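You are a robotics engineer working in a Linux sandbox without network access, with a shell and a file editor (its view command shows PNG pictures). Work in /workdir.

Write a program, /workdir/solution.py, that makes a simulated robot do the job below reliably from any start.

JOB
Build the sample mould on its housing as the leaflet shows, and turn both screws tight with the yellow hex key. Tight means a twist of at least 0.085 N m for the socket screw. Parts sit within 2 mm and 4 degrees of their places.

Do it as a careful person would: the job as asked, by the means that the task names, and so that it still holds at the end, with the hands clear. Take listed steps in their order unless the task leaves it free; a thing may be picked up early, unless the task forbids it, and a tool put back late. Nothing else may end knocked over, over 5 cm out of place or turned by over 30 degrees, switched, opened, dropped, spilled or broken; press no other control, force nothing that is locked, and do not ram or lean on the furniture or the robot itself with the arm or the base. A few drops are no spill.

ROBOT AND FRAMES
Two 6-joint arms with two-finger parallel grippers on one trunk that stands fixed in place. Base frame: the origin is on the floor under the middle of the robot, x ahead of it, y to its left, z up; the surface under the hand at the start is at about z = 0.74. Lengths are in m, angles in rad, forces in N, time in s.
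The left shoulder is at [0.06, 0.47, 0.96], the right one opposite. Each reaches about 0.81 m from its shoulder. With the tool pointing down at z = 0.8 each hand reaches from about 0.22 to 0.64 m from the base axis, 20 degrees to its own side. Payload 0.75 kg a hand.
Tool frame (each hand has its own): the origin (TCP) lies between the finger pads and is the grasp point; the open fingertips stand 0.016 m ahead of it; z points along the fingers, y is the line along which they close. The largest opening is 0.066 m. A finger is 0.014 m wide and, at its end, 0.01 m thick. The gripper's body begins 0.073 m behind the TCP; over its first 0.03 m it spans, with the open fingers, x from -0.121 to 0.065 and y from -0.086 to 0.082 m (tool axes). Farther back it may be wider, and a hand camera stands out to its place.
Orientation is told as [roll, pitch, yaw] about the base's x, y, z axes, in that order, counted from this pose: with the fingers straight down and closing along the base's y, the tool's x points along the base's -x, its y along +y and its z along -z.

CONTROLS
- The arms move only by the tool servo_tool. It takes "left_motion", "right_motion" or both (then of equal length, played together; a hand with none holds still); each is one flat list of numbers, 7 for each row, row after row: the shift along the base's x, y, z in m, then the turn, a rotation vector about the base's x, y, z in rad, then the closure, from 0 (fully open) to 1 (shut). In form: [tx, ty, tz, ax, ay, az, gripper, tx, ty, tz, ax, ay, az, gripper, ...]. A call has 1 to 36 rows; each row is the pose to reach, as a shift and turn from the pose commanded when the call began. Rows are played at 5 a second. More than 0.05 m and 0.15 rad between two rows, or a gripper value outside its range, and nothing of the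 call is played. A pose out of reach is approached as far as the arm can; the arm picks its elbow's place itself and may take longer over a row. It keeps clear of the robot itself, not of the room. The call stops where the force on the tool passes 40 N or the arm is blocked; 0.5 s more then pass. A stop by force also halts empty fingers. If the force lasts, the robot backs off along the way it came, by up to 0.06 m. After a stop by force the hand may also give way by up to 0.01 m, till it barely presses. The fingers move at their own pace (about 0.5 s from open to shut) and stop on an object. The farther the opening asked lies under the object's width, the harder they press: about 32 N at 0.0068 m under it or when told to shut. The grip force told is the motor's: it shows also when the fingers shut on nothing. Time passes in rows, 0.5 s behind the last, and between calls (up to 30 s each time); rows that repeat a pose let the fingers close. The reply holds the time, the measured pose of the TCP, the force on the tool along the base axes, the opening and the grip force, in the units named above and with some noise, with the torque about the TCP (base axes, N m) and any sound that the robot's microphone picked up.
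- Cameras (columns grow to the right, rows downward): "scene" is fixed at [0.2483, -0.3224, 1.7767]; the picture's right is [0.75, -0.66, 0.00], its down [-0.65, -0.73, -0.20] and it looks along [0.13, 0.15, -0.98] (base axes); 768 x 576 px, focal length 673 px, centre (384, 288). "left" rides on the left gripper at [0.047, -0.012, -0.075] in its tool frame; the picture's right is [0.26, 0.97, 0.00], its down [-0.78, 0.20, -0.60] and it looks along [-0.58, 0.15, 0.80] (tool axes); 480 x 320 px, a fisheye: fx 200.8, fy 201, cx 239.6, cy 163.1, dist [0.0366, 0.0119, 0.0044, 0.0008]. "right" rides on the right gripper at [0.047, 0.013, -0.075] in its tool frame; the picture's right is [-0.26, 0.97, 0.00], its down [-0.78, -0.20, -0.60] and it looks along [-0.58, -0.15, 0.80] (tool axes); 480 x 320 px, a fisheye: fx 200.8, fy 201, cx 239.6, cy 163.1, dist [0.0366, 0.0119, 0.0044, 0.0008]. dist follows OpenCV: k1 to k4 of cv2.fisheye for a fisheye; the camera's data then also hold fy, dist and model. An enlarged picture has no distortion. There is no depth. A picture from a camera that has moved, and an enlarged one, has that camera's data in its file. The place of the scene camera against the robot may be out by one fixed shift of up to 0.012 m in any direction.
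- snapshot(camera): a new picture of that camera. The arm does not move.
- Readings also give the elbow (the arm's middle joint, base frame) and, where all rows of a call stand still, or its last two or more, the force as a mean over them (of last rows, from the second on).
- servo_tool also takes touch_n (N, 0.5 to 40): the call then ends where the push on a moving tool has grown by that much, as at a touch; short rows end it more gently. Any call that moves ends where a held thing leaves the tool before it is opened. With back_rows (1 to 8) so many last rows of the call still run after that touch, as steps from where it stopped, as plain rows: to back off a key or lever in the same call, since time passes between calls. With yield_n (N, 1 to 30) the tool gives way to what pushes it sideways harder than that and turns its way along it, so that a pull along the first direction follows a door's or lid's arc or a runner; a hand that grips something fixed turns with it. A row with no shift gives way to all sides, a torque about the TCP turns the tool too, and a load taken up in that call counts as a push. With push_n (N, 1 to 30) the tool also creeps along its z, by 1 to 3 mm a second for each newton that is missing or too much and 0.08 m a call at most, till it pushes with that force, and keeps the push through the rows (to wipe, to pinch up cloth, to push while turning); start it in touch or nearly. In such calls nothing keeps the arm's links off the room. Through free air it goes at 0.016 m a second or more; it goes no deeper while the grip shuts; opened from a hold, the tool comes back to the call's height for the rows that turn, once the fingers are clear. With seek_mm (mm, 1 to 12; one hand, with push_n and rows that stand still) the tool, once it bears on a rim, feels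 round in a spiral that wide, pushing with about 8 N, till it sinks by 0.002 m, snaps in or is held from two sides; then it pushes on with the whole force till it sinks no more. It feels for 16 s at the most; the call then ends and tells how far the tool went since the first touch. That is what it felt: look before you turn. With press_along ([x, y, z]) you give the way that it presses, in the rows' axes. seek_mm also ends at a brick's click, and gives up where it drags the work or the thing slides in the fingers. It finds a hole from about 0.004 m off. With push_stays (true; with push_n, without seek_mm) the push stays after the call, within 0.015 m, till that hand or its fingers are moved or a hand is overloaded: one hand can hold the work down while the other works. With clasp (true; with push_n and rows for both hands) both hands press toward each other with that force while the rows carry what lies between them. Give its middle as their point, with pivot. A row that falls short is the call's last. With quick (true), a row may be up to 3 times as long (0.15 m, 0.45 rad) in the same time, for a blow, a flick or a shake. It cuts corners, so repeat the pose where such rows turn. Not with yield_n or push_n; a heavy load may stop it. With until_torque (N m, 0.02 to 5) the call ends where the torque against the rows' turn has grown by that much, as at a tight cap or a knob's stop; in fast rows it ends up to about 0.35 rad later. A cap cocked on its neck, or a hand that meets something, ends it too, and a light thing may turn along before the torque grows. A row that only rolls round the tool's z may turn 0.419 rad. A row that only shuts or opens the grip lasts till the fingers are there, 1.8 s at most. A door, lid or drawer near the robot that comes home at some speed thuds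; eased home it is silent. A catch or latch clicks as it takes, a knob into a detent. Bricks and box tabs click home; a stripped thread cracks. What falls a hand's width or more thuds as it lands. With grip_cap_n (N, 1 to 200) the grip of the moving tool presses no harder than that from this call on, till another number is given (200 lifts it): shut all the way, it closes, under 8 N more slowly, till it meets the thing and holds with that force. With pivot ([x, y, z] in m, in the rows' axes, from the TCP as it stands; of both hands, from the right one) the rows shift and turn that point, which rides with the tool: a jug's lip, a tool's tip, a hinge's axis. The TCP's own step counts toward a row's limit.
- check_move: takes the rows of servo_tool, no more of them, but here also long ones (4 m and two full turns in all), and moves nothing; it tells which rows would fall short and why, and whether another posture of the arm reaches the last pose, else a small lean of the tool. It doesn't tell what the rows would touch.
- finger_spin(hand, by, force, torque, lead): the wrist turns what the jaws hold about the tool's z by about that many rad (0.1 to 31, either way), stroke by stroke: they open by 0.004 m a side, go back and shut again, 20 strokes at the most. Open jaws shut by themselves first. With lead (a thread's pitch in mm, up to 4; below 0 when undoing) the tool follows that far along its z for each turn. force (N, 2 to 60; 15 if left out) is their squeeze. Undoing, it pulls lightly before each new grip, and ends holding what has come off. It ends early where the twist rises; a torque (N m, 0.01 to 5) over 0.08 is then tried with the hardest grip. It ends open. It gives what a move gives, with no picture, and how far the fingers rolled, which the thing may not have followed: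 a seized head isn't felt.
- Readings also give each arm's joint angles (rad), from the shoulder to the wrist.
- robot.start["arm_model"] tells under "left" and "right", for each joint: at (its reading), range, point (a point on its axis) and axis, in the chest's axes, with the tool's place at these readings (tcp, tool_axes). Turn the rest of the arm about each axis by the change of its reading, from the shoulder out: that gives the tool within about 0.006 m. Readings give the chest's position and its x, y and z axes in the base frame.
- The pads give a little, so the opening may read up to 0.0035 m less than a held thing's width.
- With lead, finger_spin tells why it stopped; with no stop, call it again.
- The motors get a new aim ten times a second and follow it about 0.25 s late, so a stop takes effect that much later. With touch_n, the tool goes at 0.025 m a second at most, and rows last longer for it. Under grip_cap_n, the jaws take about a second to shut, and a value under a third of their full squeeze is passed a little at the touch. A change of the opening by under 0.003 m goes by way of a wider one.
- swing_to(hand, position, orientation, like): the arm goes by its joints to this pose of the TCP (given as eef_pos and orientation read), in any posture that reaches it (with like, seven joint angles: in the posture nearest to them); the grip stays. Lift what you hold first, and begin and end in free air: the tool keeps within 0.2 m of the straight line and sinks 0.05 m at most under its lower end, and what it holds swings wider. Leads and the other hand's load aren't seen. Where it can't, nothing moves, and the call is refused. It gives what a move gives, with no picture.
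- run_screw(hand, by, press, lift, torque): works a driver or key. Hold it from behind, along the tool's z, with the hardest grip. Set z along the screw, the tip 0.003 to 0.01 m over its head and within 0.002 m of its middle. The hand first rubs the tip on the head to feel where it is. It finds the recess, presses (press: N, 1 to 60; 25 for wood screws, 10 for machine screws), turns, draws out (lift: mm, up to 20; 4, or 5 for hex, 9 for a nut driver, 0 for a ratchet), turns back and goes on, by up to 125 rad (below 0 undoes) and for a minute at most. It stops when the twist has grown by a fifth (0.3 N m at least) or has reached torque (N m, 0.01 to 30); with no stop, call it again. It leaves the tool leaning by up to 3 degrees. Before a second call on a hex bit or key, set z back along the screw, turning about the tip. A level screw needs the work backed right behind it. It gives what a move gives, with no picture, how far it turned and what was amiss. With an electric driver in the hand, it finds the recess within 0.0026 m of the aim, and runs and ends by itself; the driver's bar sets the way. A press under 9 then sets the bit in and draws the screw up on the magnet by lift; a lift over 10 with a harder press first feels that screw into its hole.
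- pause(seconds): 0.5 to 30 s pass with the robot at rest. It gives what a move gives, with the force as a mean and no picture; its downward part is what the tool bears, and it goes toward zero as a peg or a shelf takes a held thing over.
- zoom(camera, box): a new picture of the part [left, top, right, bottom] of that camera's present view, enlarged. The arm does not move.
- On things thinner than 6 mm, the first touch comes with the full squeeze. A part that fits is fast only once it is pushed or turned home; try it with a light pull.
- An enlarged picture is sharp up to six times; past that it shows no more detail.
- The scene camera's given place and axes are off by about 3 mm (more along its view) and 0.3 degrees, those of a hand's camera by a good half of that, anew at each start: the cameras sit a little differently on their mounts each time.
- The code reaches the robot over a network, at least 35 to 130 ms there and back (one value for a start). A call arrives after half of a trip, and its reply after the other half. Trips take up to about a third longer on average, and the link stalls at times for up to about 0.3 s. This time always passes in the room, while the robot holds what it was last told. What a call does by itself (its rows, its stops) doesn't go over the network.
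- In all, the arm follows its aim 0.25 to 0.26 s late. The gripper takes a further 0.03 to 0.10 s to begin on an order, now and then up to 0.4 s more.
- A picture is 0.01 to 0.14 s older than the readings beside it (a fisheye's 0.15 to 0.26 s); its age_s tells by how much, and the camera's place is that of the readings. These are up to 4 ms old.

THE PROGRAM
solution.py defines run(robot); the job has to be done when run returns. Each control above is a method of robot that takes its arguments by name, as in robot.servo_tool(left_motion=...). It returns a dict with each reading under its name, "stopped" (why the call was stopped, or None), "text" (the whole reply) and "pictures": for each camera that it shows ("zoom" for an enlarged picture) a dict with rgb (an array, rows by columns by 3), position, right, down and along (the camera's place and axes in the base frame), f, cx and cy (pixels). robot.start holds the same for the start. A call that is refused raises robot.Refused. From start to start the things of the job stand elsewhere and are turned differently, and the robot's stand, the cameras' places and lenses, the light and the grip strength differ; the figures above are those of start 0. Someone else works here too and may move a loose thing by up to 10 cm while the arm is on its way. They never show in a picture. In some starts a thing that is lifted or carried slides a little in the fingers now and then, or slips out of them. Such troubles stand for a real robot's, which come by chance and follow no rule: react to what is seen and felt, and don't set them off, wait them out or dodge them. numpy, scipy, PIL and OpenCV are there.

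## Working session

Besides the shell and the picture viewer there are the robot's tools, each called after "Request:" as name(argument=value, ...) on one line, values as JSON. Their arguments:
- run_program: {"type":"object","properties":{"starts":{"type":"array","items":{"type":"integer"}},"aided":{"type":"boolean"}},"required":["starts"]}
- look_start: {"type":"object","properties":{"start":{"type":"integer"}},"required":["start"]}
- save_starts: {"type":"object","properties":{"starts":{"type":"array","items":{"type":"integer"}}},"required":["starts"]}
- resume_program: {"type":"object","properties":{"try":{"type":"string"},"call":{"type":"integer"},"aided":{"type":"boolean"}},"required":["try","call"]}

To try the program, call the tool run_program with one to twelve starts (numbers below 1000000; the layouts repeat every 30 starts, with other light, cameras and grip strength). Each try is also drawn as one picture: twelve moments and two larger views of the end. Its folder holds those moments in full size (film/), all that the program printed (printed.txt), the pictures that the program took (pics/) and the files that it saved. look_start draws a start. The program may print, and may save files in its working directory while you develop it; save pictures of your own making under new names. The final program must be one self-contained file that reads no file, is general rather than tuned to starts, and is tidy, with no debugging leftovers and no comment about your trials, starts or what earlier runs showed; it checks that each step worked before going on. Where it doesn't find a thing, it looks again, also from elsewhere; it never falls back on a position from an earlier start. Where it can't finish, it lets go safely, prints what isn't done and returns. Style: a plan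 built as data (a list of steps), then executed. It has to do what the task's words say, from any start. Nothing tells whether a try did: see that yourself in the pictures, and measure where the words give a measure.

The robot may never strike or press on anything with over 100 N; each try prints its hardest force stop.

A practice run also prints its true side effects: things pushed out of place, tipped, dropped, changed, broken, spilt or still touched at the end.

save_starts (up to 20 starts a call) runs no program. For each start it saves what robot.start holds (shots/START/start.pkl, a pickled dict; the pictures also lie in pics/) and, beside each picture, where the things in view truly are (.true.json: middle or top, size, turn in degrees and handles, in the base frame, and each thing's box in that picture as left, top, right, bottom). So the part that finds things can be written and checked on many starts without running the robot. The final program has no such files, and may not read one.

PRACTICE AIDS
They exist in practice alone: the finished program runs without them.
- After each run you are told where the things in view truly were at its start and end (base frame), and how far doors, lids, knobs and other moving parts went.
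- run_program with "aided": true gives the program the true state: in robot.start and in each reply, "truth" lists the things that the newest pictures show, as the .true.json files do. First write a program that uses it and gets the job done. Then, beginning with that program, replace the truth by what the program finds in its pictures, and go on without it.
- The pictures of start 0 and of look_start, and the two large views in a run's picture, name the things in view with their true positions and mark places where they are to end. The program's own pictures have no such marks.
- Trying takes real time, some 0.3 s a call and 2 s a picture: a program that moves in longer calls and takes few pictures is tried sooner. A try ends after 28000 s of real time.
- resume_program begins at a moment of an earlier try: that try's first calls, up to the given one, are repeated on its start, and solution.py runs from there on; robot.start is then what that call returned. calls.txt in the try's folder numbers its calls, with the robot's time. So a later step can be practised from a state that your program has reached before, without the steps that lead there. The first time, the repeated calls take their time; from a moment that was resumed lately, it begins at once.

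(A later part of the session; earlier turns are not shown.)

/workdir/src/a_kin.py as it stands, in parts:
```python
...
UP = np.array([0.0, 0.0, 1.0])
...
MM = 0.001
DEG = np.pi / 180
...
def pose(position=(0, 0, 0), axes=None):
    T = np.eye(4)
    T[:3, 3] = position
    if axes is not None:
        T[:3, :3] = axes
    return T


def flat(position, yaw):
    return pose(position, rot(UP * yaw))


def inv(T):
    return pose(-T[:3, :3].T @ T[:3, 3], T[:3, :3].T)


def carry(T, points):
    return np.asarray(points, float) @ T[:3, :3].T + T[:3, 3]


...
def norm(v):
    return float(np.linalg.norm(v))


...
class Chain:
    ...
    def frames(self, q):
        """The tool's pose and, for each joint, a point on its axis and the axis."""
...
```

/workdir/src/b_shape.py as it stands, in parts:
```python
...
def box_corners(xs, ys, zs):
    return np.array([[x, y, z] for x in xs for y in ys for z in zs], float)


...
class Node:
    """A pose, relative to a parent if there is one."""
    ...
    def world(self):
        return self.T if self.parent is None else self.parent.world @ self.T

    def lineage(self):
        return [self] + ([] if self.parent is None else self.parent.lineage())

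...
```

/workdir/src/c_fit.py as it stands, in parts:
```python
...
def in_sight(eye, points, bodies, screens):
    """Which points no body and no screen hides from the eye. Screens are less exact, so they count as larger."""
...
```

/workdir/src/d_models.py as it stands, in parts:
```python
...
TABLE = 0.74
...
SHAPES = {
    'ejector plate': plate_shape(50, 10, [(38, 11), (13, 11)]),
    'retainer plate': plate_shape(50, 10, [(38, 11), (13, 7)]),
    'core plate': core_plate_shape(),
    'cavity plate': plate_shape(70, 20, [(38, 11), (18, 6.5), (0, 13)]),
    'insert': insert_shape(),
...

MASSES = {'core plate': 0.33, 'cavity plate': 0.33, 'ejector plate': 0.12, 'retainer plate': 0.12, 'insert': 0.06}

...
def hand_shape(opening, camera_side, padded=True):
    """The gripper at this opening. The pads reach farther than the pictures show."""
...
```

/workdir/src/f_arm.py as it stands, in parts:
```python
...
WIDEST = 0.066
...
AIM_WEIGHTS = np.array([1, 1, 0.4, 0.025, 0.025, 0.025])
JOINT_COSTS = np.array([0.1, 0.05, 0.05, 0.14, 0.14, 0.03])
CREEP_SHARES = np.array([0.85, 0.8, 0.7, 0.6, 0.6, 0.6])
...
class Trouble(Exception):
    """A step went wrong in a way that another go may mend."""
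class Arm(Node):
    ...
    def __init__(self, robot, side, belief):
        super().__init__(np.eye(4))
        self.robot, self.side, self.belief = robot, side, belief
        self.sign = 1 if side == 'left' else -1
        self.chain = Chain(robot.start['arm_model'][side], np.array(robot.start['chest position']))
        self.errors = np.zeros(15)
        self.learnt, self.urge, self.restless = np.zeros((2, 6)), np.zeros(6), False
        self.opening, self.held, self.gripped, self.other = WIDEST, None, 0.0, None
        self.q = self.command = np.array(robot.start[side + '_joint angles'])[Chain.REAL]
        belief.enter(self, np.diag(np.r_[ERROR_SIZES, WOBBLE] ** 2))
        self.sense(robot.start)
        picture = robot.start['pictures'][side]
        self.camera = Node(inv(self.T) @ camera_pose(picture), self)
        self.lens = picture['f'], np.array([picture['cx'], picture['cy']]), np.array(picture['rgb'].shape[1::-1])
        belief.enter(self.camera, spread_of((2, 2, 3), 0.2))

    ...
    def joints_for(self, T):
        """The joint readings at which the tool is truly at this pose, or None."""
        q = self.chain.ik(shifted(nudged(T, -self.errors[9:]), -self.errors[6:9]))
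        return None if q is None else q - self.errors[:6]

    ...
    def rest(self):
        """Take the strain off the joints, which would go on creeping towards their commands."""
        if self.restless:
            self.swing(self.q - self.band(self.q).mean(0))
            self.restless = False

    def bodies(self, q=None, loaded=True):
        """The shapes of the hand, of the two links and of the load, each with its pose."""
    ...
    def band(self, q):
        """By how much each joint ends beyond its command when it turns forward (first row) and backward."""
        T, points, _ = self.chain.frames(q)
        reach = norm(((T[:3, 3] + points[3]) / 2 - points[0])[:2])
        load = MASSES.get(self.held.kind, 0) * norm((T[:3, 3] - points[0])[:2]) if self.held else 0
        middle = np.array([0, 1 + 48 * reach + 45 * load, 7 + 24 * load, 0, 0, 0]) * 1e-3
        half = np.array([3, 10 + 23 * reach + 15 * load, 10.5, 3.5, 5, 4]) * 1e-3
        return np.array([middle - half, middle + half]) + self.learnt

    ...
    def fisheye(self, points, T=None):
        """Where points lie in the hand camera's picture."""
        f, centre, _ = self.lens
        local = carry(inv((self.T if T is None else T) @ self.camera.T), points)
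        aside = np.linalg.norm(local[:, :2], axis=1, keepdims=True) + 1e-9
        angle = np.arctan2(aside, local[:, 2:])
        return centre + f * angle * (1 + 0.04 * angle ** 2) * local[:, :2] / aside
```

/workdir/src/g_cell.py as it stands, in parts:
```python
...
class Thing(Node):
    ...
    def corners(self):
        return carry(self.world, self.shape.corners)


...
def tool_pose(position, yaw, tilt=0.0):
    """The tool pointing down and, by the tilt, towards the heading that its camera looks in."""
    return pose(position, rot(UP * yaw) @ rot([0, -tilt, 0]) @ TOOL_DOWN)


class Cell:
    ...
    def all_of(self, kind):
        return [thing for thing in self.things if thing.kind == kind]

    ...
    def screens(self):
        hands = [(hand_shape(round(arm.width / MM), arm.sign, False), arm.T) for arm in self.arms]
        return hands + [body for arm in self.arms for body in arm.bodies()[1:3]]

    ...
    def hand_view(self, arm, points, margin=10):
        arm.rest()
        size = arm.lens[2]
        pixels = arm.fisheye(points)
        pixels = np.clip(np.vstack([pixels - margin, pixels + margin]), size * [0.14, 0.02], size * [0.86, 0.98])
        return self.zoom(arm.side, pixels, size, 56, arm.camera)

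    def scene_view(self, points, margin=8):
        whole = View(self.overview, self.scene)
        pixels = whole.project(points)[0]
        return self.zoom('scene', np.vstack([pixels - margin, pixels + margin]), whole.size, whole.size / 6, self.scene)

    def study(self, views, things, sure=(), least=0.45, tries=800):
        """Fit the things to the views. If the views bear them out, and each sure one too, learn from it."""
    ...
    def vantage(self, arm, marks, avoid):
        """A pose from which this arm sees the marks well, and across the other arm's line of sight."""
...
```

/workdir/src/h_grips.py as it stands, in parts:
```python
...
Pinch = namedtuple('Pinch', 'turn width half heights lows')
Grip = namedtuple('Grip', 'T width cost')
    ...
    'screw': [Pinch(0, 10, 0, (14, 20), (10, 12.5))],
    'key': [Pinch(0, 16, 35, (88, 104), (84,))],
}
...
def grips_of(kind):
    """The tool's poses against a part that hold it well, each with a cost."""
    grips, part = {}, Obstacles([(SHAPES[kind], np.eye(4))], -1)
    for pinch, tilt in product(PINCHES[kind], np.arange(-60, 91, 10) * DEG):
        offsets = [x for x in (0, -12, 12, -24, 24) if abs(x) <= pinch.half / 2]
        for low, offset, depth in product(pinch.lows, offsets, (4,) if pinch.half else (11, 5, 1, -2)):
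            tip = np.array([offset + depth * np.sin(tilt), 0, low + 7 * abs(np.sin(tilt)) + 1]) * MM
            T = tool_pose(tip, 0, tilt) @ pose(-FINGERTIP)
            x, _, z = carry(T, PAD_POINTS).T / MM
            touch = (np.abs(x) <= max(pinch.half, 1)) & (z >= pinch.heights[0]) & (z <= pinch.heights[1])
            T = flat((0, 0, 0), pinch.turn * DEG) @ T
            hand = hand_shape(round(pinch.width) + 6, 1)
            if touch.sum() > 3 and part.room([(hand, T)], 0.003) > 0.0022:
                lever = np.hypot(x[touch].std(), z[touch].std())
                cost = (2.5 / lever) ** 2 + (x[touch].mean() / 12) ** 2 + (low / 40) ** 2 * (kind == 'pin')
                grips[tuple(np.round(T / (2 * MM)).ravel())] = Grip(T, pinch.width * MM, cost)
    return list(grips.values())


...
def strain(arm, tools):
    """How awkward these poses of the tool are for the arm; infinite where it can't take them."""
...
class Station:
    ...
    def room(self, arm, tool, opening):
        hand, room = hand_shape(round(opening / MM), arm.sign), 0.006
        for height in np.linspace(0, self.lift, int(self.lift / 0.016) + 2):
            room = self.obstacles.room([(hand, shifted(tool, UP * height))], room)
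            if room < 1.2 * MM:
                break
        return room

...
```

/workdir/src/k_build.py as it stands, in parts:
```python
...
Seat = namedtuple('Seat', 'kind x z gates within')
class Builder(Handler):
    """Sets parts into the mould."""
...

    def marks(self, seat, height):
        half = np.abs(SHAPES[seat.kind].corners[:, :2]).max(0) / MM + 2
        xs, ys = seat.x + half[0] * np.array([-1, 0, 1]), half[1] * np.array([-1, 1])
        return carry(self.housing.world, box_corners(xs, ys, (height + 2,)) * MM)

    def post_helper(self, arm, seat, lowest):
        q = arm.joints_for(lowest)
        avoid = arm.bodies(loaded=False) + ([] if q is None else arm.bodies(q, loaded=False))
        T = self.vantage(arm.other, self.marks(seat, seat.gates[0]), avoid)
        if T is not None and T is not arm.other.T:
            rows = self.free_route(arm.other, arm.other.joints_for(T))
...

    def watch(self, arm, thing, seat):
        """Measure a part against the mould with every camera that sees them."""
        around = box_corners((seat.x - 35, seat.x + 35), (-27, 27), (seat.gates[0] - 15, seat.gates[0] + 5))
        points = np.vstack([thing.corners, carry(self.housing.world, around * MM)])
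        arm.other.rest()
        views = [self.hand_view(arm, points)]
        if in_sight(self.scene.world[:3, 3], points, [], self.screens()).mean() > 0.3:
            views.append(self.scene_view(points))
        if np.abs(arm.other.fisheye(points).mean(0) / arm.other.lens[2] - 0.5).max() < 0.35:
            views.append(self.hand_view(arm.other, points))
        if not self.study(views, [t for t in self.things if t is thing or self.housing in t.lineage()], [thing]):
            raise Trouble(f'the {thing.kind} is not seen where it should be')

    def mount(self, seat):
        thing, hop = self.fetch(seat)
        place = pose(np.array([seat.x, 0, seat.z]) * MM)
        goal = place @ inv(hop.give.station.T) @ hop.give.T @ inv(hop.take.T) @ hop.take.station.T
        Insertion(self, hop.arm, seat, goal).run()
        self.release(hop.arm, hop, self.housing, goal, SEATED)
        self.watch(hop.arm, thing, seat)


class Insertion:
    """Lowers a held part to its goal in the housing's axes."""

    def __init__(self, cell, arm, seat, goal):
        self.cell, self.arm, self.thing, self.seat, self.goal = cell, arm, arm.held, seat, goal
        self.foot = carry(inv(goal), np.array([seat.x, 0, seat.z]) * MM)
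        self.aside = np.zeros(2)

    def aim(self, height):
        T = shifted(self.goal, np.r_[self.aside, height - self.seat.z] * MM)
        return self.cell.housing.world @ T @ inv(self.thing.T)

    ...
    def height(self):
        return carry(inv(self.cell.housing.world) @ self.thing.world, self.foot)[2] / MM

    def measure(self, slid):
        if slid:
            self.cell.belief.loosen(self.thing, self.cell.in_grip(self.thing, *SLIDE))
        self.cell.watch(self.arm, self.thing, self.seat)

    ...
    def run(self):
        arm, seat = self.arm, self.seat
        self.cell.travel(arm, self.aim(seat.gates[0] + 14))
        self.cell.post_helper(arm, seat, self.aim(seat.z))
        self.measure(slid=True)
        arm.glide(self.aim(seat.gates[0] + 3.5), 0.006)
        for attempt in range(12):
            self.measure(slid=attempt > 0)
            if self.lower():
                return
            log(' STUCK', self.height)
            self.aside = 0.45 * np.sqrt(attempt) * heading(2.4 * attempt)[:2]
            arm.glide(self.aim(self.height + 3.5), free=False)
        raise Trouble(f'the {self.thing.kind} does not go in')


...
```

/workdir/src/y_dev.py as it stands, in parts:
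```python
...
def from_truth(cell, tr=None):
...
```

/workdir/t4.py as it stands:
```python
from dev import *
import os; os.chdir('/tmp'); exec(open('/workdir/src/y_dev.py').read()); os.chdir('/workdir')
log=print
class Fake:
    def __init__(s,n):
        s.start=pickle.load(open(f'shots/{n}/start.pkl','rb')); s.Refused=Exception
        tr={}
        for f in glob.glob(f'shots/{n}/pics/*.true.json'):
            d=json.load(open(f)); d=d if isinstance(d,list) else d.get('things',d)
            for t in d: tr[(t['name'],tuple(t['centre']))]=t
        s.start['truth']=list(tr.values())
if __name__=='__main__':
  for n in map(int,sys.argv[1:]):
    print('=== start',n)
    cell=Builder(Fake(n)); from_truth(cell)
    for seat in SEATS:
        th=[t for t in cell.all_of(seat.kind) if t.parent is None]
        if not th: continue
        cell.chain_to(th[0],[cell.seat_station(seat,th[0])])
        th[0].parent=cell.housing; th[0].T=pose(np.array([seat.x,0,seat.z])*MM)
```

```bash
cd /workdir; python3 - <<'E'
p='src/f_arm.py'; s=open(p).read()
a=s.index("        T, points, _ = self.chain.frames(q)\n        reach = norm(((T"); b=s.index("        return np.array([middle - half")
s=s[:a]+"""        T, points, axes = self.chain.frames(q)
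        lever, outer = (np.cross(at - points, axes)[:, 2] for at in ((T[:3, 3] + points[3]) / 2, T[:3, 3]))
        load = (WEIGHTS.get(self.held.kind, 0) if self.held else 0) - self.press
        middle = SAG * lever + GIVE * outer * load
        half = STICKING * (1 + np.array([0, 2.3 * lever[1] + 0.16 * outer[1] * load, 0, 0, 0, 0]))
"""+s[b:]
s=s.replace("JOINT_COSTS =","""SAG = np.array([0, 50, 22, 75, 40, 0]) * 1e-3
GIVE = np.array([9, 4.6, 4, 12.5, 11.3, 50]) * 1e-3
STICKING = np.array([3, 10, 10.5, 3.5, 5, 4]) * 1e-3
JOINT_COSTS =""",1)
s=s.replace("self.opening, self.held, self.gripped, self.other = WIDEST, None, 0.0, None","self.opening, self.held, self.gripped, self.other = WIDEST, None, 0.0, None\n        self.press = 0.0")
open(p,'w').write(s)
p='src/d_models.py'; s=open(p).read()
s=s.replace("MASSES = {'core plate': 0.33, 'cavity plate': 0.33, 'ejector plate': 0.12, 'retainer plate': 0.12, 'insert': 0.06}","WEIGHTS = {'core plate': 3.3, 'cavity plate': 3.3, 'ejector plate': 1.2, 'retainer plate': 1.2, 'insert': 0.6}")
open(p,'w').write(s)
p='src/h_grips.py'; s=open(p).read()
s=s.replace("""    grips, part = {}, Obstacles""","""    if kind == 'key':
        return [Grip(tool_pose(UP * 0.096, 0, tilt * DEG) @ pose(-UP * 0.003), 0.016, 0) for tilt in range(0, 80, 10)]
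    grips, part = {}, Obstacles""")
s=s.replace("'key': [Pinch(0, 16, 35, (88, 104), (84,))]","'key': [Pinch(0, 16, 35, (88, 104), ())]")
open(p,'w').write(s)

p='src/k_build.py'; s=open(p).read()
s=s.replace("""    def marks(self, seat, height):
        half = np.abs(SHAPES[seat.kind].corners[:, :2]).max(0) / MM + 2
        xs, ys = seat.x + half[0] * np.array([-1, 0, 1]), half[1] * np.array([-1, 1])
        return carry(self.housing.world, box_corners(xs, ys, (height + 2,)) * MM)

    def post_helper(self, arm, seat, lowest):
        q = arm.joints_for(lowest)
        avoid = arm.bodies(loaded=False) + ([] if q is None else arm.bodies(q, loaded=False))
        T = self.vantage(arm.other, self.marks(seat, seat.gates[0]), avoid)
""","""    def base_of(self, seat):
        return self.all_of('key stand')[0] if seat.kind == 'key' else self.housing

    def post_helper(self, arm, marks, poses):
        \"\"\"Let the other hand look on, out of the way of these poses.\"\"\"
        postures = [arm.q] + [q for q in map(arm.joints_for, poses) if q is not None]
        T = self.vantage(arm.other, marks, [body for q in postures for body in arm.bodies(q, loaded=False)])
""")
a=s.index("    def watch(self"); b=s.index("    def mount(self")
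s=s[:a]+'''    def watch(self, arm, things, points, sure):
        """Measure things with every camera that sees these points."""
        arm.other.rest()
        views = [self.hand_view(arm, points)]
        if in_sight(self.scene.world[:3, 3], points, [], self.screens()).mean() > 0.3:
            views.append(self.scene_view(points))
        if np.abs(arm.other.fisheye(points).mean(0) / arm.other.lens[2] - 0.5).max() < 0.35:
            views.append(self.hand_view(arm.other, points))
        if not self.study(views, things, sure):
            raise Trouble(f'the {sure[0].kind} is not seen where it should be')

    def watch_seat(self, arm, thing, seat):
        base = self.base_of(seat)
        around = box_corners((seat.x - 35, seat.x + 35), (-27, 27), (seat.gates[0] - 15, seat.gates[0] + 5))
        points = np.vstack([thing.corners, carry(base.world, around * MM)])
        self.watch(arm, [t for t in self.things if t is thing or base in t.lineage()], points, [thing])

'''+s[b:]
s=s.replace("self.watch(hop.arm, thing, seat)","self.watch_seat(hop.arm, thing, seat)").replace("self.cell.watch(self.arm, self.thing, self.seat)","self.cell.watch_seat(self.arm, self.thing, self.seat)")
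s=s.replace("""        self.aside = np.zeros(2)
""","""        self.base, self.aside = cell.base_of(seat), np.zeros(2)
""").replace("return self.cell.housing.world @ T @ inv","return self.base.world @ T @ inv").replace("carry(inv(self.cell.housing.world) @ self.thing.world","carry(inv(self.base.world) @ self.thing.world")
s=s.replace("""        self.cell.post_helper(arm, seat, self.aim(seat.z))
""","""        corners = SHAPES[seat.kind].corners
        half = np.abs(corners[corners[:, 2] < 0.03, :2]).max(0) / MM + 2
        marks = box_corners(seat.x + half[0] * np.array([-1, 0, 1]), (-half[1], half[1]), (seat.gates[0] + 2,))
        self.cell.post_helper(arm, carry(self.base.world, marks * MM), [self.aim(seat.z)])
""")
s=s.replace('''"""Lowers a held part to its goal in the housing's axes."""''','''"""Lowers a held thing to its goal, which is told in the axes of the housing or of the key's stand."""''')
open(p,'w').write(s)
E
cat > src/m_screws.py <<'E'


# ---------------------------------------------------------------- turning the screws

HEADINGS = np.arange(72) * 5 * DEG
KEY_SEAT = Seat('key', 0, 4, (45,), 0.3)


def widest_sweep(cell, arm, grip, screw):
    """The first and last heading of the longest clockwise stroke that the arm can give the key on this screw."""
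    head = carry(screw.T, UP * 0.02)
    tools = np.array([[cell.housing.world @ flat(head + UP * lift, -angle) @ grip for angle in HEADINGS]
                      for lift in (-0.008, 0.008)])
    obstacles, q = cell.obstacles(), arm.chain.postures(tools[0])
    hand, best = hand_shape(16, arm.sign), (0, 0, 0)
    costs = strain(arm, tools).max(0)
    for k in np.flatnonzero(costs < 9):
        costs[k] += np.inf * (obstacles.room([(hand, tools[0, k])], 0.015) < 0.015 or 0)
    for limit in (4.5, 9):
        linked = (np.maximum(costs, np.roll(costs, -1)) < limit) & (np.abs(np.roll(q, -1, 0) - q).max(1) < 0.45)
        for first in range(len(linked)):
            count = np.argmin(np.roll(linked, -first))
            best = max(best, (count, -HEADINGS[first], -HEADINGS[first] - count * HEADINGS[1]))
        if best[0] >= 16:
            break
    return best[1:]
E
cat > t5.py <<'E'
from t4 import *
cell=Builder(Fake(3)); from_truth(cell); cell.things=[cell.housing]
for xy in [(.45,-.2),(.5,-.2),(.5,-.15),(.55,-.2),(.5,-.1),(.55,-.15),(.5,-.05),(.55,-.1),(.6,-.1),(.6,-.05),(.45,.1),(.5,.1),(.5,.15)]:
    cell.housing.T=flat([*xy,TABLE],-90*DEG); out=[]
    for g in grips_of('key'):
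        sp=[np.ptp(widest_sweep(cell,cell.arms[1],g.T,Node(pose([x,0,.1055]))))/DEG for x in(-.018,.018)]
        out.append('%3.0f/%3.0f'%tuple(sp))
    print(xy,' '.join(out))
E
sed -i 's/        costs\[k\] += np.inf \* (obstacles.room(\[(hand, tools\[0, k\])\], 0.015) < 0.015 or 0)/        if obstacles.room([(hand, tools[0, k])], 0.015) < 0.015:\n            costs[k] = np.inf/' src/m_screws.py; cat dev.py; OMP_NUM_THREADS=1 python3 t5.py
```

```text
import pickle, sys, json, time, glob
from PIL import Image
from mont import mont
for _f in sorted(glob.glob('/workdir/src/[a-w]_*.py')): exec(compile(open(_f).read(),_f,'exec'))
np.set_printoptions(precision=4,suppress=True,linewidth=170)
def overlay(view,things,blockers=(),scale=2,crop=None):
    im=cv2.resize(view.rgb.astype(np.uint8),None,fx=scale,fy=scale,interpolation=cv2.INTER_CUBIC)
    for t in things:
        tr=Trace(view,t,list(things)+list(blockers),[],3)
        for p in tr.pixels: cv2.circle(im,tuple(np.round(((p+0.5)*scale-0.5)*16).astype(int).tolist()),12,(255,0,255),-1,cv2.LINE_AA,4)
    return Image.fromarray(im)
def mmdeg(g): return np.round(np.r_[g[:3]/MM,g[3:]/DEG],2)
def plot(series,w=700,h=170,title=''):
    im=np.full((h,w,3),255,np.uint8); cols=[(0,0,220),(220,0,0),(0,150,0),(200,130,0),(150,0,150),(0,150,150)]
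    lo=min(np.nanmin(s) for s in series); hi=max(np.nanmax(s) for s in series); hi=max(hi,lo+1e-6)
    st=10**np.floor(np.log10((hi-lo)/2)); st*=1 if (hi-lo)/st<8 else 2 if (hi-lo)/st<15 else 5
    Y=lambda v:(h-6-(v-lo)/(hi-lo)*(h-12))
    for g in np.arange(np.ceil(lo/st)*st,hi,st):
        cv2.line(im,(0,int(Y(g))),(w,int(Y(g))),(215,215,215)); cv2.putText(im,f'{g:g}'[:6],(0,int(Y(g))),0,.35,(0,0,0))
    for s,c in zip(series,cols):
        P=np.c_[30+np.arange(len(s))*(w-35)/max(1,len(s)-1),Y(np.asarray(s,float))]
        cv2.polylines(im,[(P*16).astype(np.int32)],False,c,1,cv2.LINE_AA,4)
    cv2.putText(im,title,(40,12),0,.45,(0,0,0)); return Image.fromarray(im)
(0.45, -0.2) 335/335 330/335 315/335 255/285 230/245  95/100  90/100  95/100
(0.5, -0.2) 335/330 285/330 225/260 205/230 195/210  80/ 90  80/ 85  85/ 95
(0.5, -0.15) 305/330 175/250 175/210 175/200 175/190  80/ 80  75/ 80  80/ 85
(0.55, -0.2)   0/315 130/185 150/185 160/175 160/175  80/ 85  75/ 80  80/ 80
(0.5, -0.1)   0/  0  75/145 120/160 140/165 145/165 155/ 85  70/ 75  75/ 80
(0.55, -0.15)   0/  0  10/105 110/140 130/150 140/155 150/ 80  65/ 70  75/ 75
(0.5, -0.05)   0/  0   0/  0  60/105 100/125 120/135 130/145  60/ 65  65/ 70
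(0.55, -0.1)   0/  0   0/  0  45/ 90  95/120 110/130 120/145  55/ 65  65/ 70
(0.6, -0.1)   0/  0   0/  0   0/  0  30/ 75  80/ 95  90/105  45/ 50  50/ 60
(0.6, -0.05)   0/  0   0/  0   0/  0   0/  0  35/ 70  70/ 85  40/ 45  40/ 45
(0.45, 0.1)   0/  0   0/  0   0/  0   0/  0   0/ 70  60/ 80  40/ 40  35/ 45
(0.5, 0.1)   0/  0   0/  0   0/  0   0/  0   0/  0  15/ 60  55/ 40  20/ 35
(0.5, 0.15)   0/  0   0/  0   0/  0   0/  0   0/  0   0/  0   0/ 40   0/ 20
```

```bash
cd /workdir; ls; wc -l src/*; cat mk.sh
```

```text
__pycache__
cam0.pkl
dev.py
e10.py
e11.py
e12.py
e13.py
e14.py
e15.py
e2.py
e3.py
e4.py
e5.py
e6.py
e7.py
e8.py
e9.py
err0.pkl
err30.pkl
err60.pkl
g1.py
g10.py
g11.py
g12.py
g13.py
g14.py
g15.py
g16.py
g17.py
g18.py
g2.py
g3.py
g4.py
g5.py
g6.py
g7.py
g8.py
g9.py
hs.py
k0.py
k1.py
kl.py
lg.py
map0.pkl
meas.py
mk.sh
mont.py
pics
rad.py
rect.py
runs
shots
sim1.py
solution.py
src
src_old
start0
t1.py
t2.py
t3.py
t4.py
t5.py
tab.py
v
  154 src/a_kin.py
  165 src/b_shape.py
  237 src/c_fit.py
  134 src/d_models.py
   51 src/e_belief.py
  223 src/f_arm.py
  243 src/g_cell.py
  149 src/h_grips.py
  105 src/j_handle.py
  131 src/k_build.py
   27 src/m_screws.py
   41 src/x_exp.py
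  112 src/y_dev.py
 1772 total
#!/bin/bash
cd /workdir; cat src/[a-w]_*.py src/y_dev.py "$@" > solution.py; python3 -m py_compile solution.py && wc -l solution.py
```

```bash
cd /workdir; cat src/a_kin.py src/b_shape.py
```

```text
from collections import namedtuple
from functools import cached_property, lru_cache
from itertools import product

import cv2
import numpy as np
from scipy.linalg import block_diag
from scipy.spatial import ConvexHull
from scipy.spatial.transform import Rotation

# ---------------------------------------------------------------- rigid motions

UP = np.array([0.0, 0.0, 1.0])
TOOL_DOWN = np.diag([-1.0, 1.0, -1.0])
MM = 0.001
DEG = np.pi / 180


def rot(vector):
    return cv2.Rodrigues(np.asarray(vector, float).reshape(3, 1))[0]


def rotvec(matrix):
    return Rotation.from_matrix(matrix[:3, :3]).as_rotvec()


def pose(position=(0, 0, 0), axes=None):
    T = np.eye(4)
    T[:3, 3] = position
    if axes is not None:
        T[:3, :3] = axes
    return T


def flat(position, yaw):
    return pose(position, rot(UP * yaw))


def inv(T):
    return pose(-T[:3, :3].T @ T[:3, 3], T[:3, :3].T)


def carry(T, points):
    return np.asarray(points, float) @ T[:3, :3].T + T[:3, 3]


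def shifted(T, shift):
    return pose(T[:3, 3] + shift, T[:3, :3])


def turned(T, vector, about):
    R = rot(vector)
    return pose(about + R @ (T[:3, 3] - about), R @ T[:3, :3])


def between(A, B, share):
    turn = rotvec(B[:3, :3] @ A[:3, :3].T)
    return pose(A[:3, 3] + share * (B[:3, 3] - A[:3, 3]), rot(turn * share) @ A[:3, :3])


def gap(A, B):
    """The shift and the turn that lead from A to B, as one vector of six."""
    return np.r_[B[:3, 3] - A[:3, 3], rotvec(B[:3, :3] @ A[:3, :3].T)]


def nudged(T, step):
    return pose(T[:3, 3] + step[:3], rot(step[3:]) @ T[:3, :3])


def norm(v):
    return float(np.linalg.norm(v))


def unit(v):
    return np.asarray(v, float) / max(norm(v), 1e-12)


def wrap(angle, period=2 * np.pi):
    return (angle + period / 2) % period - period / 2


def yaw_of(T):
    return np.arctan2(T[1, 0], T[0, 0])


def tilt_of(T):
    return np.arccos(np.clip(T[2, 2], -1, 1))


def heading(angle):
    return np.array([np.cos(angle), np.sin(angle), 0.0])


# ---------------------------------------------------------------- kinematics

class Chain:
    """Forward and inverse kinematics of one arm, built from the robot's arm model."""

    REAL = [0, 1, 3, 4, 5, 6]

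    def __init__(self, model, chest):
        points = np.array(model['point'])[self.REAL] + chest
        self.limits = np.array(model['range'])[self.REAL]
        self.sign = np.sign(model['axis'][0][2])
        self.shoulder = points[1]
        self.upper = norm(points[2] - points[1])
        self.fore = norm(points[4] - points[2])
        self.hand = norm(np.array(model['tcp']) + chest - points[4])
        arm = points[2] - points[1]
        outward = heading(self.sign * model['at'][0])
        self.crook = np.arctan2(arm @ outward, arm[2]) - model['at'][1]

    def frames(self, q):
        """The tool's pose and, for each joint, a point on its axis and the axis."""
        R1 = rot(UP * self.sign * q[0])
        side = R1[:, 1]
        elbow = self.shoulder + self.upper * (rot(side * (q[1] + self.crook)) @ UP)
        R3 = R1 @ rot([0, q[1] + q[2], 0])
        wrist = elbow + self.fore * R3[:, 2]
        R4 = R3 @ rot([0, 0, self.sign * q[3]])
        R5 = R4 @ rot([0, q[4], 0])
        R6 = R5 @ rot([0, 0, self.sign * q[5]])
        points = np.array([self.shoulder, self.shoulder, elbow, wrist, wrist, wrist])
        axes = np.array([UP * self.sign, side, side, self.sign * R3[:, 2], R4[:, 1], self.sign * R5[:, 2]])
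        return pose(wrist + self.hand * R6[:, 2], R6), points, axes

    def fk(self, q):
        return self.frames(q)[0]

    def jacobian(self, q, point=(0, 0, 0)):
        T, points, axes = self.frames(q)
        return np.vstack([np.cross(axes, carry(T, point) - points).T, axes.T])

    def postures(self, poses):
        """Joint angles with the elbow up and the wrist unflipped, for any array of poses; NaN beyond reach."""
        d = np.moveaxis(poses[..., :3, 3] - self.hand * poses[..., :3, 2] - self.shoulder, -1, 0)
        cosine = ((d ** 2).sum(0) - self.upper ** 2 - self.fore ** 2) / (2 * self.upper * self.fore)
        bend = np.arccos(np.where(np.abs(cosine) < 1, cosine, np.nan))
        swing = np.arctan2(d[1], d[0])
        lean = np.arctan2(np.hypot(d[0], d[1]), d[2]) - np.arctan2(
            self.fore * np.sin(bend), self.upper + self.fore * cosine)
        x, y, z = np.moveaxis(poses[..., :3, :3], (-2, -1), (0, 1))
        x, y = np.cos(swing) * x + np.sin(swing) * y, np.cos(swing) * y - np.sin(swing) * x
        x, z = np.cos(lean + bend) * x - np.sin(lean + bend) * z, np.sin(lean + bend) * x + np.cos(lean + bend) * z
        return np.stack([self.sign * swing, lean - self.crook, bend + self.crook, self.sign * np.arctan2(y[2], x[2]),
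                         np.arccos(np.clip(z[2], -1, 1)), self.sign * np.arctan2(z[1], -z[0])], -1)

    def ik(self, T):
        q = self.postures(T)
        return None if np.isnan(q).any() else q

    def room(self, q):
        """How far the nearest joint is from its end."""
        return np.minimum(q - self.limits[:, 0], self.limits[:, 1] - q).min(-1)


# ---------------------------------------------------------------- shapes

class Solid:
    """A convex body, kept as the planes of its faces."""

    def __init__(self, corners):
        self.corners = np.asarray(corners, float)
        self.planes = np.unique(np.round(ConvexHull(self.corners).equations, 7), axis=0)
        self.middle = (self.corners.min(0) + self.corners.max(0)) / 2
        self.radius = np.linalg.norm(self.corners - self.middle, axis=1).max()

    def skeleton(self, step):
        """Points along the edges."""
        hull = ConvexHull(self.corners)
        points = [self.corners[hull.vertices]]
        for k, others in enumerate(hull.neighbors):
            for n in others[others > k]:
                a, b = self.corners[np.intersect1d(hull.simplices[k], hull.simplices[n])]
                if hull.equations[k, :3] @ hull.equations[n, :3] < 0.999 and norm(b - a) > step:
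                    points.append(np.linspace(a, b, int(norm(b - a) / step) + 2)[1:-1])
        return np.vstack(points)

    def outside(self, point):
        return (self.planes[:, :3] @ point + self.planes[:, 3]).max()

    def hides(self, eye, points, grown):
        at_eye = self.planes[:, :3] @ eye + self.planes[:, 3] - grown
        rate = (points - eye) @ self.planes[:, :3].T
        with np.errstate(divide='ignore', invalid='ignore'):
            t = -at_eye / rate
        enter = np.where(rate < 0, t, 0).max(1)
        leave = np.where(rate > 0, t, 1).min(1)
        return np.maximum(enter, 0) < np.minimum(leave, 1)


def box_corners(xs, ys, zs):
    return np.array([[x, y, z] for x in xs for y in ys for z in zs], float)


class Shape:
    """The visible edges of a thing and the solids that it fills. Sizes are given in mm."""

    def __init__(self, grain=6):
        self.lines, self.rings, self.flanks, self.solids = [], [], [], []
        self.grain = grain * MM

    def solid(self, corners):
        self.solids.append(Solid(np.asarray(corners, float) * MM))
        return self

    def outline(self, corners, closed=True):
        corners = np.asarray(corners, float) * MM
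        ends = np.roll(corners, -1, 0) if closed else corners[1:]
        self.lines += list(zip(corners, ends))
        return self

    def rectangle(self, xs, ys, z):
        return self.outline([(xs[0], ys[0], z), (xs[1], ys[0], z), (xs[1], ys[1], z), (xs[0], ys[1], z)])

    def block(self, xs, ys, zs, filled=True):
        for z in zs:
            self.rectangle(xs, ys, z)
        for x in xs:
            for y in ys:
                self.outline([(x, y, zs[0]), (x, y, zs[1])], closed=False)
        return self.solid(box_corners(xs, ys, zs)) if filled else self

    def ring(self, x, y, z, diameter):
        self.rings.append((np.array([x, y, z]) * MM, diameter / 2 * MM))
        return self

    def rod(self, x, y, zs, diameter, top=None, rims=(True, True)):
        """An upright cylinder or, with another diameter at its top, a cone."""
        widths = (diameter, top or diameter)
        self.flanks.append([(np.array([x, y, z]) * MM, d / 2 * MM) for z, d in zip(zs, widths)])
        for z, d, rim in zip(zs, widths, rims):
            if rim:
                self.ring(x, y, z, d)
        angles = np.arange(12) * np.pi / 6
        return self.solid([(x + d / 2 * np.cos(a), y + d / 2 * np.sin(a), z)
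                           for z, d in zip(zs, widths) for a in angles])

    @cached_property
    def corners(self):
        points = np.vstack([solid.corners for solid in self.solids])
        return points[ConvexHull(points).vertices]

    @cached_property
    def middle(self):
        return (self.corners.min(0) + self.corners.max(0)) / 2

    @cached_property
    def radius(self):
        return np.linalg.norm(self.corners - self.middle, axis=1).max()

    @cached_property
    def skeleton(self):
        return np.vstack([solid.skeleton(max(self.grain, solid.radius / 8)) for solid in self.solids])

    @cached_property
    def planes(self):
        most = max(len(solid.planes) for solid in self.solids)
        return np.stack([np.resize(solid.planes, (most, 4)) for solid in self.solids], 1)

    def distance(self, points, within):
        """How near the nearest of the points comes, up to a limit; below zero inside."""
        points = points[((points - self.middle) ** 2).sum(1) < (self.radius + within) ** 2]
        if not len(points):
            return within
        return min(within, (self.planes[..., :3] @ points.T + self.planes[..., 3:]).max(0).min())

    def edge_points(self, eye, step):
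        """Points on the edges as seen from the eye, their directions and the number of each one's edge."""
        lines = list(self.lines)
        for (low, r_low), (high, r_high) in self.flanks:
            away = max(norm((eye - low)[:2]), 1e-9)
            height = (eye - low)[2] / (high - low)[2]
            cosine = (r_low + (r_high - r_low) * height) / away
            if abs(cosine) < 0.9:
                for side in (-1, 1):
                    out = heading(np.arctan2(eye[1] - low[1], eye[0] - low[0]) + side * np.arccos(cosine))
                    lines.append((low + r_low * out, high + r_high * out))
        points, directions = [], []
        for a, b in lines:
            count = int(np.clip(norm(b - a) / step, 1, 80))
            points.append(a + (np.arange(count)[:, None] + 0.5) / count * (b - a))
            directions.append(np.tile(unit(b - a), (count, 1)))
        for middle, radius in self.rings:
            count = 2 * int(np.clip(2 * np.pi * radius / step, 5, 24))
            angles = np.arange(count) * 2 * np.pi / count
            cos, sin, zero = np.cos(angles), np.sin(angles), np.zeros(count)
            points.append(middle + radius * np.c_[cos, sin, zero])
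            directions.append(np.c_[-sin, cos, zero])
        numbers = np.repeat(np.arange(len(points)), [len(p) for p in points])
        return np.vstack(points), np.vstack(directions), numbers


class Node:
    """A pose, relative to a parent if there is one."""

    def __init__(self, T, parent=None, shape=None):
        self.T, self.parent, self.shape = T, parent, shape

    @property
    def world(self):
        return self.T if self.parent is None else self.parent.world @ self.T

    def lineage(self):
        return [self] + ([] if self.parent is None else self.parent.lineage())

    def sensitivity(self):
        """How the pose, in its own axes, changes with the numbers that the belief keeps for it."""
        return np.eye(6)

    def correct(self, step):
        self.T = self.T @ pose(step[:3], rot(step[3:]))


def spread_of(shift_mm, turn_deg, axes=np.eye(3)):
    """The covariance of a pose that may be off by so much along and about these axes."""
    sizes = np.r_[np.ones(3) * shift_mm * MM, np.ones(3) * turn_deg * DEG]
    both = block_diag(axes, axes)
    return both @ np.diag(sizes ** 2 + 1e-12) @ both.T
```

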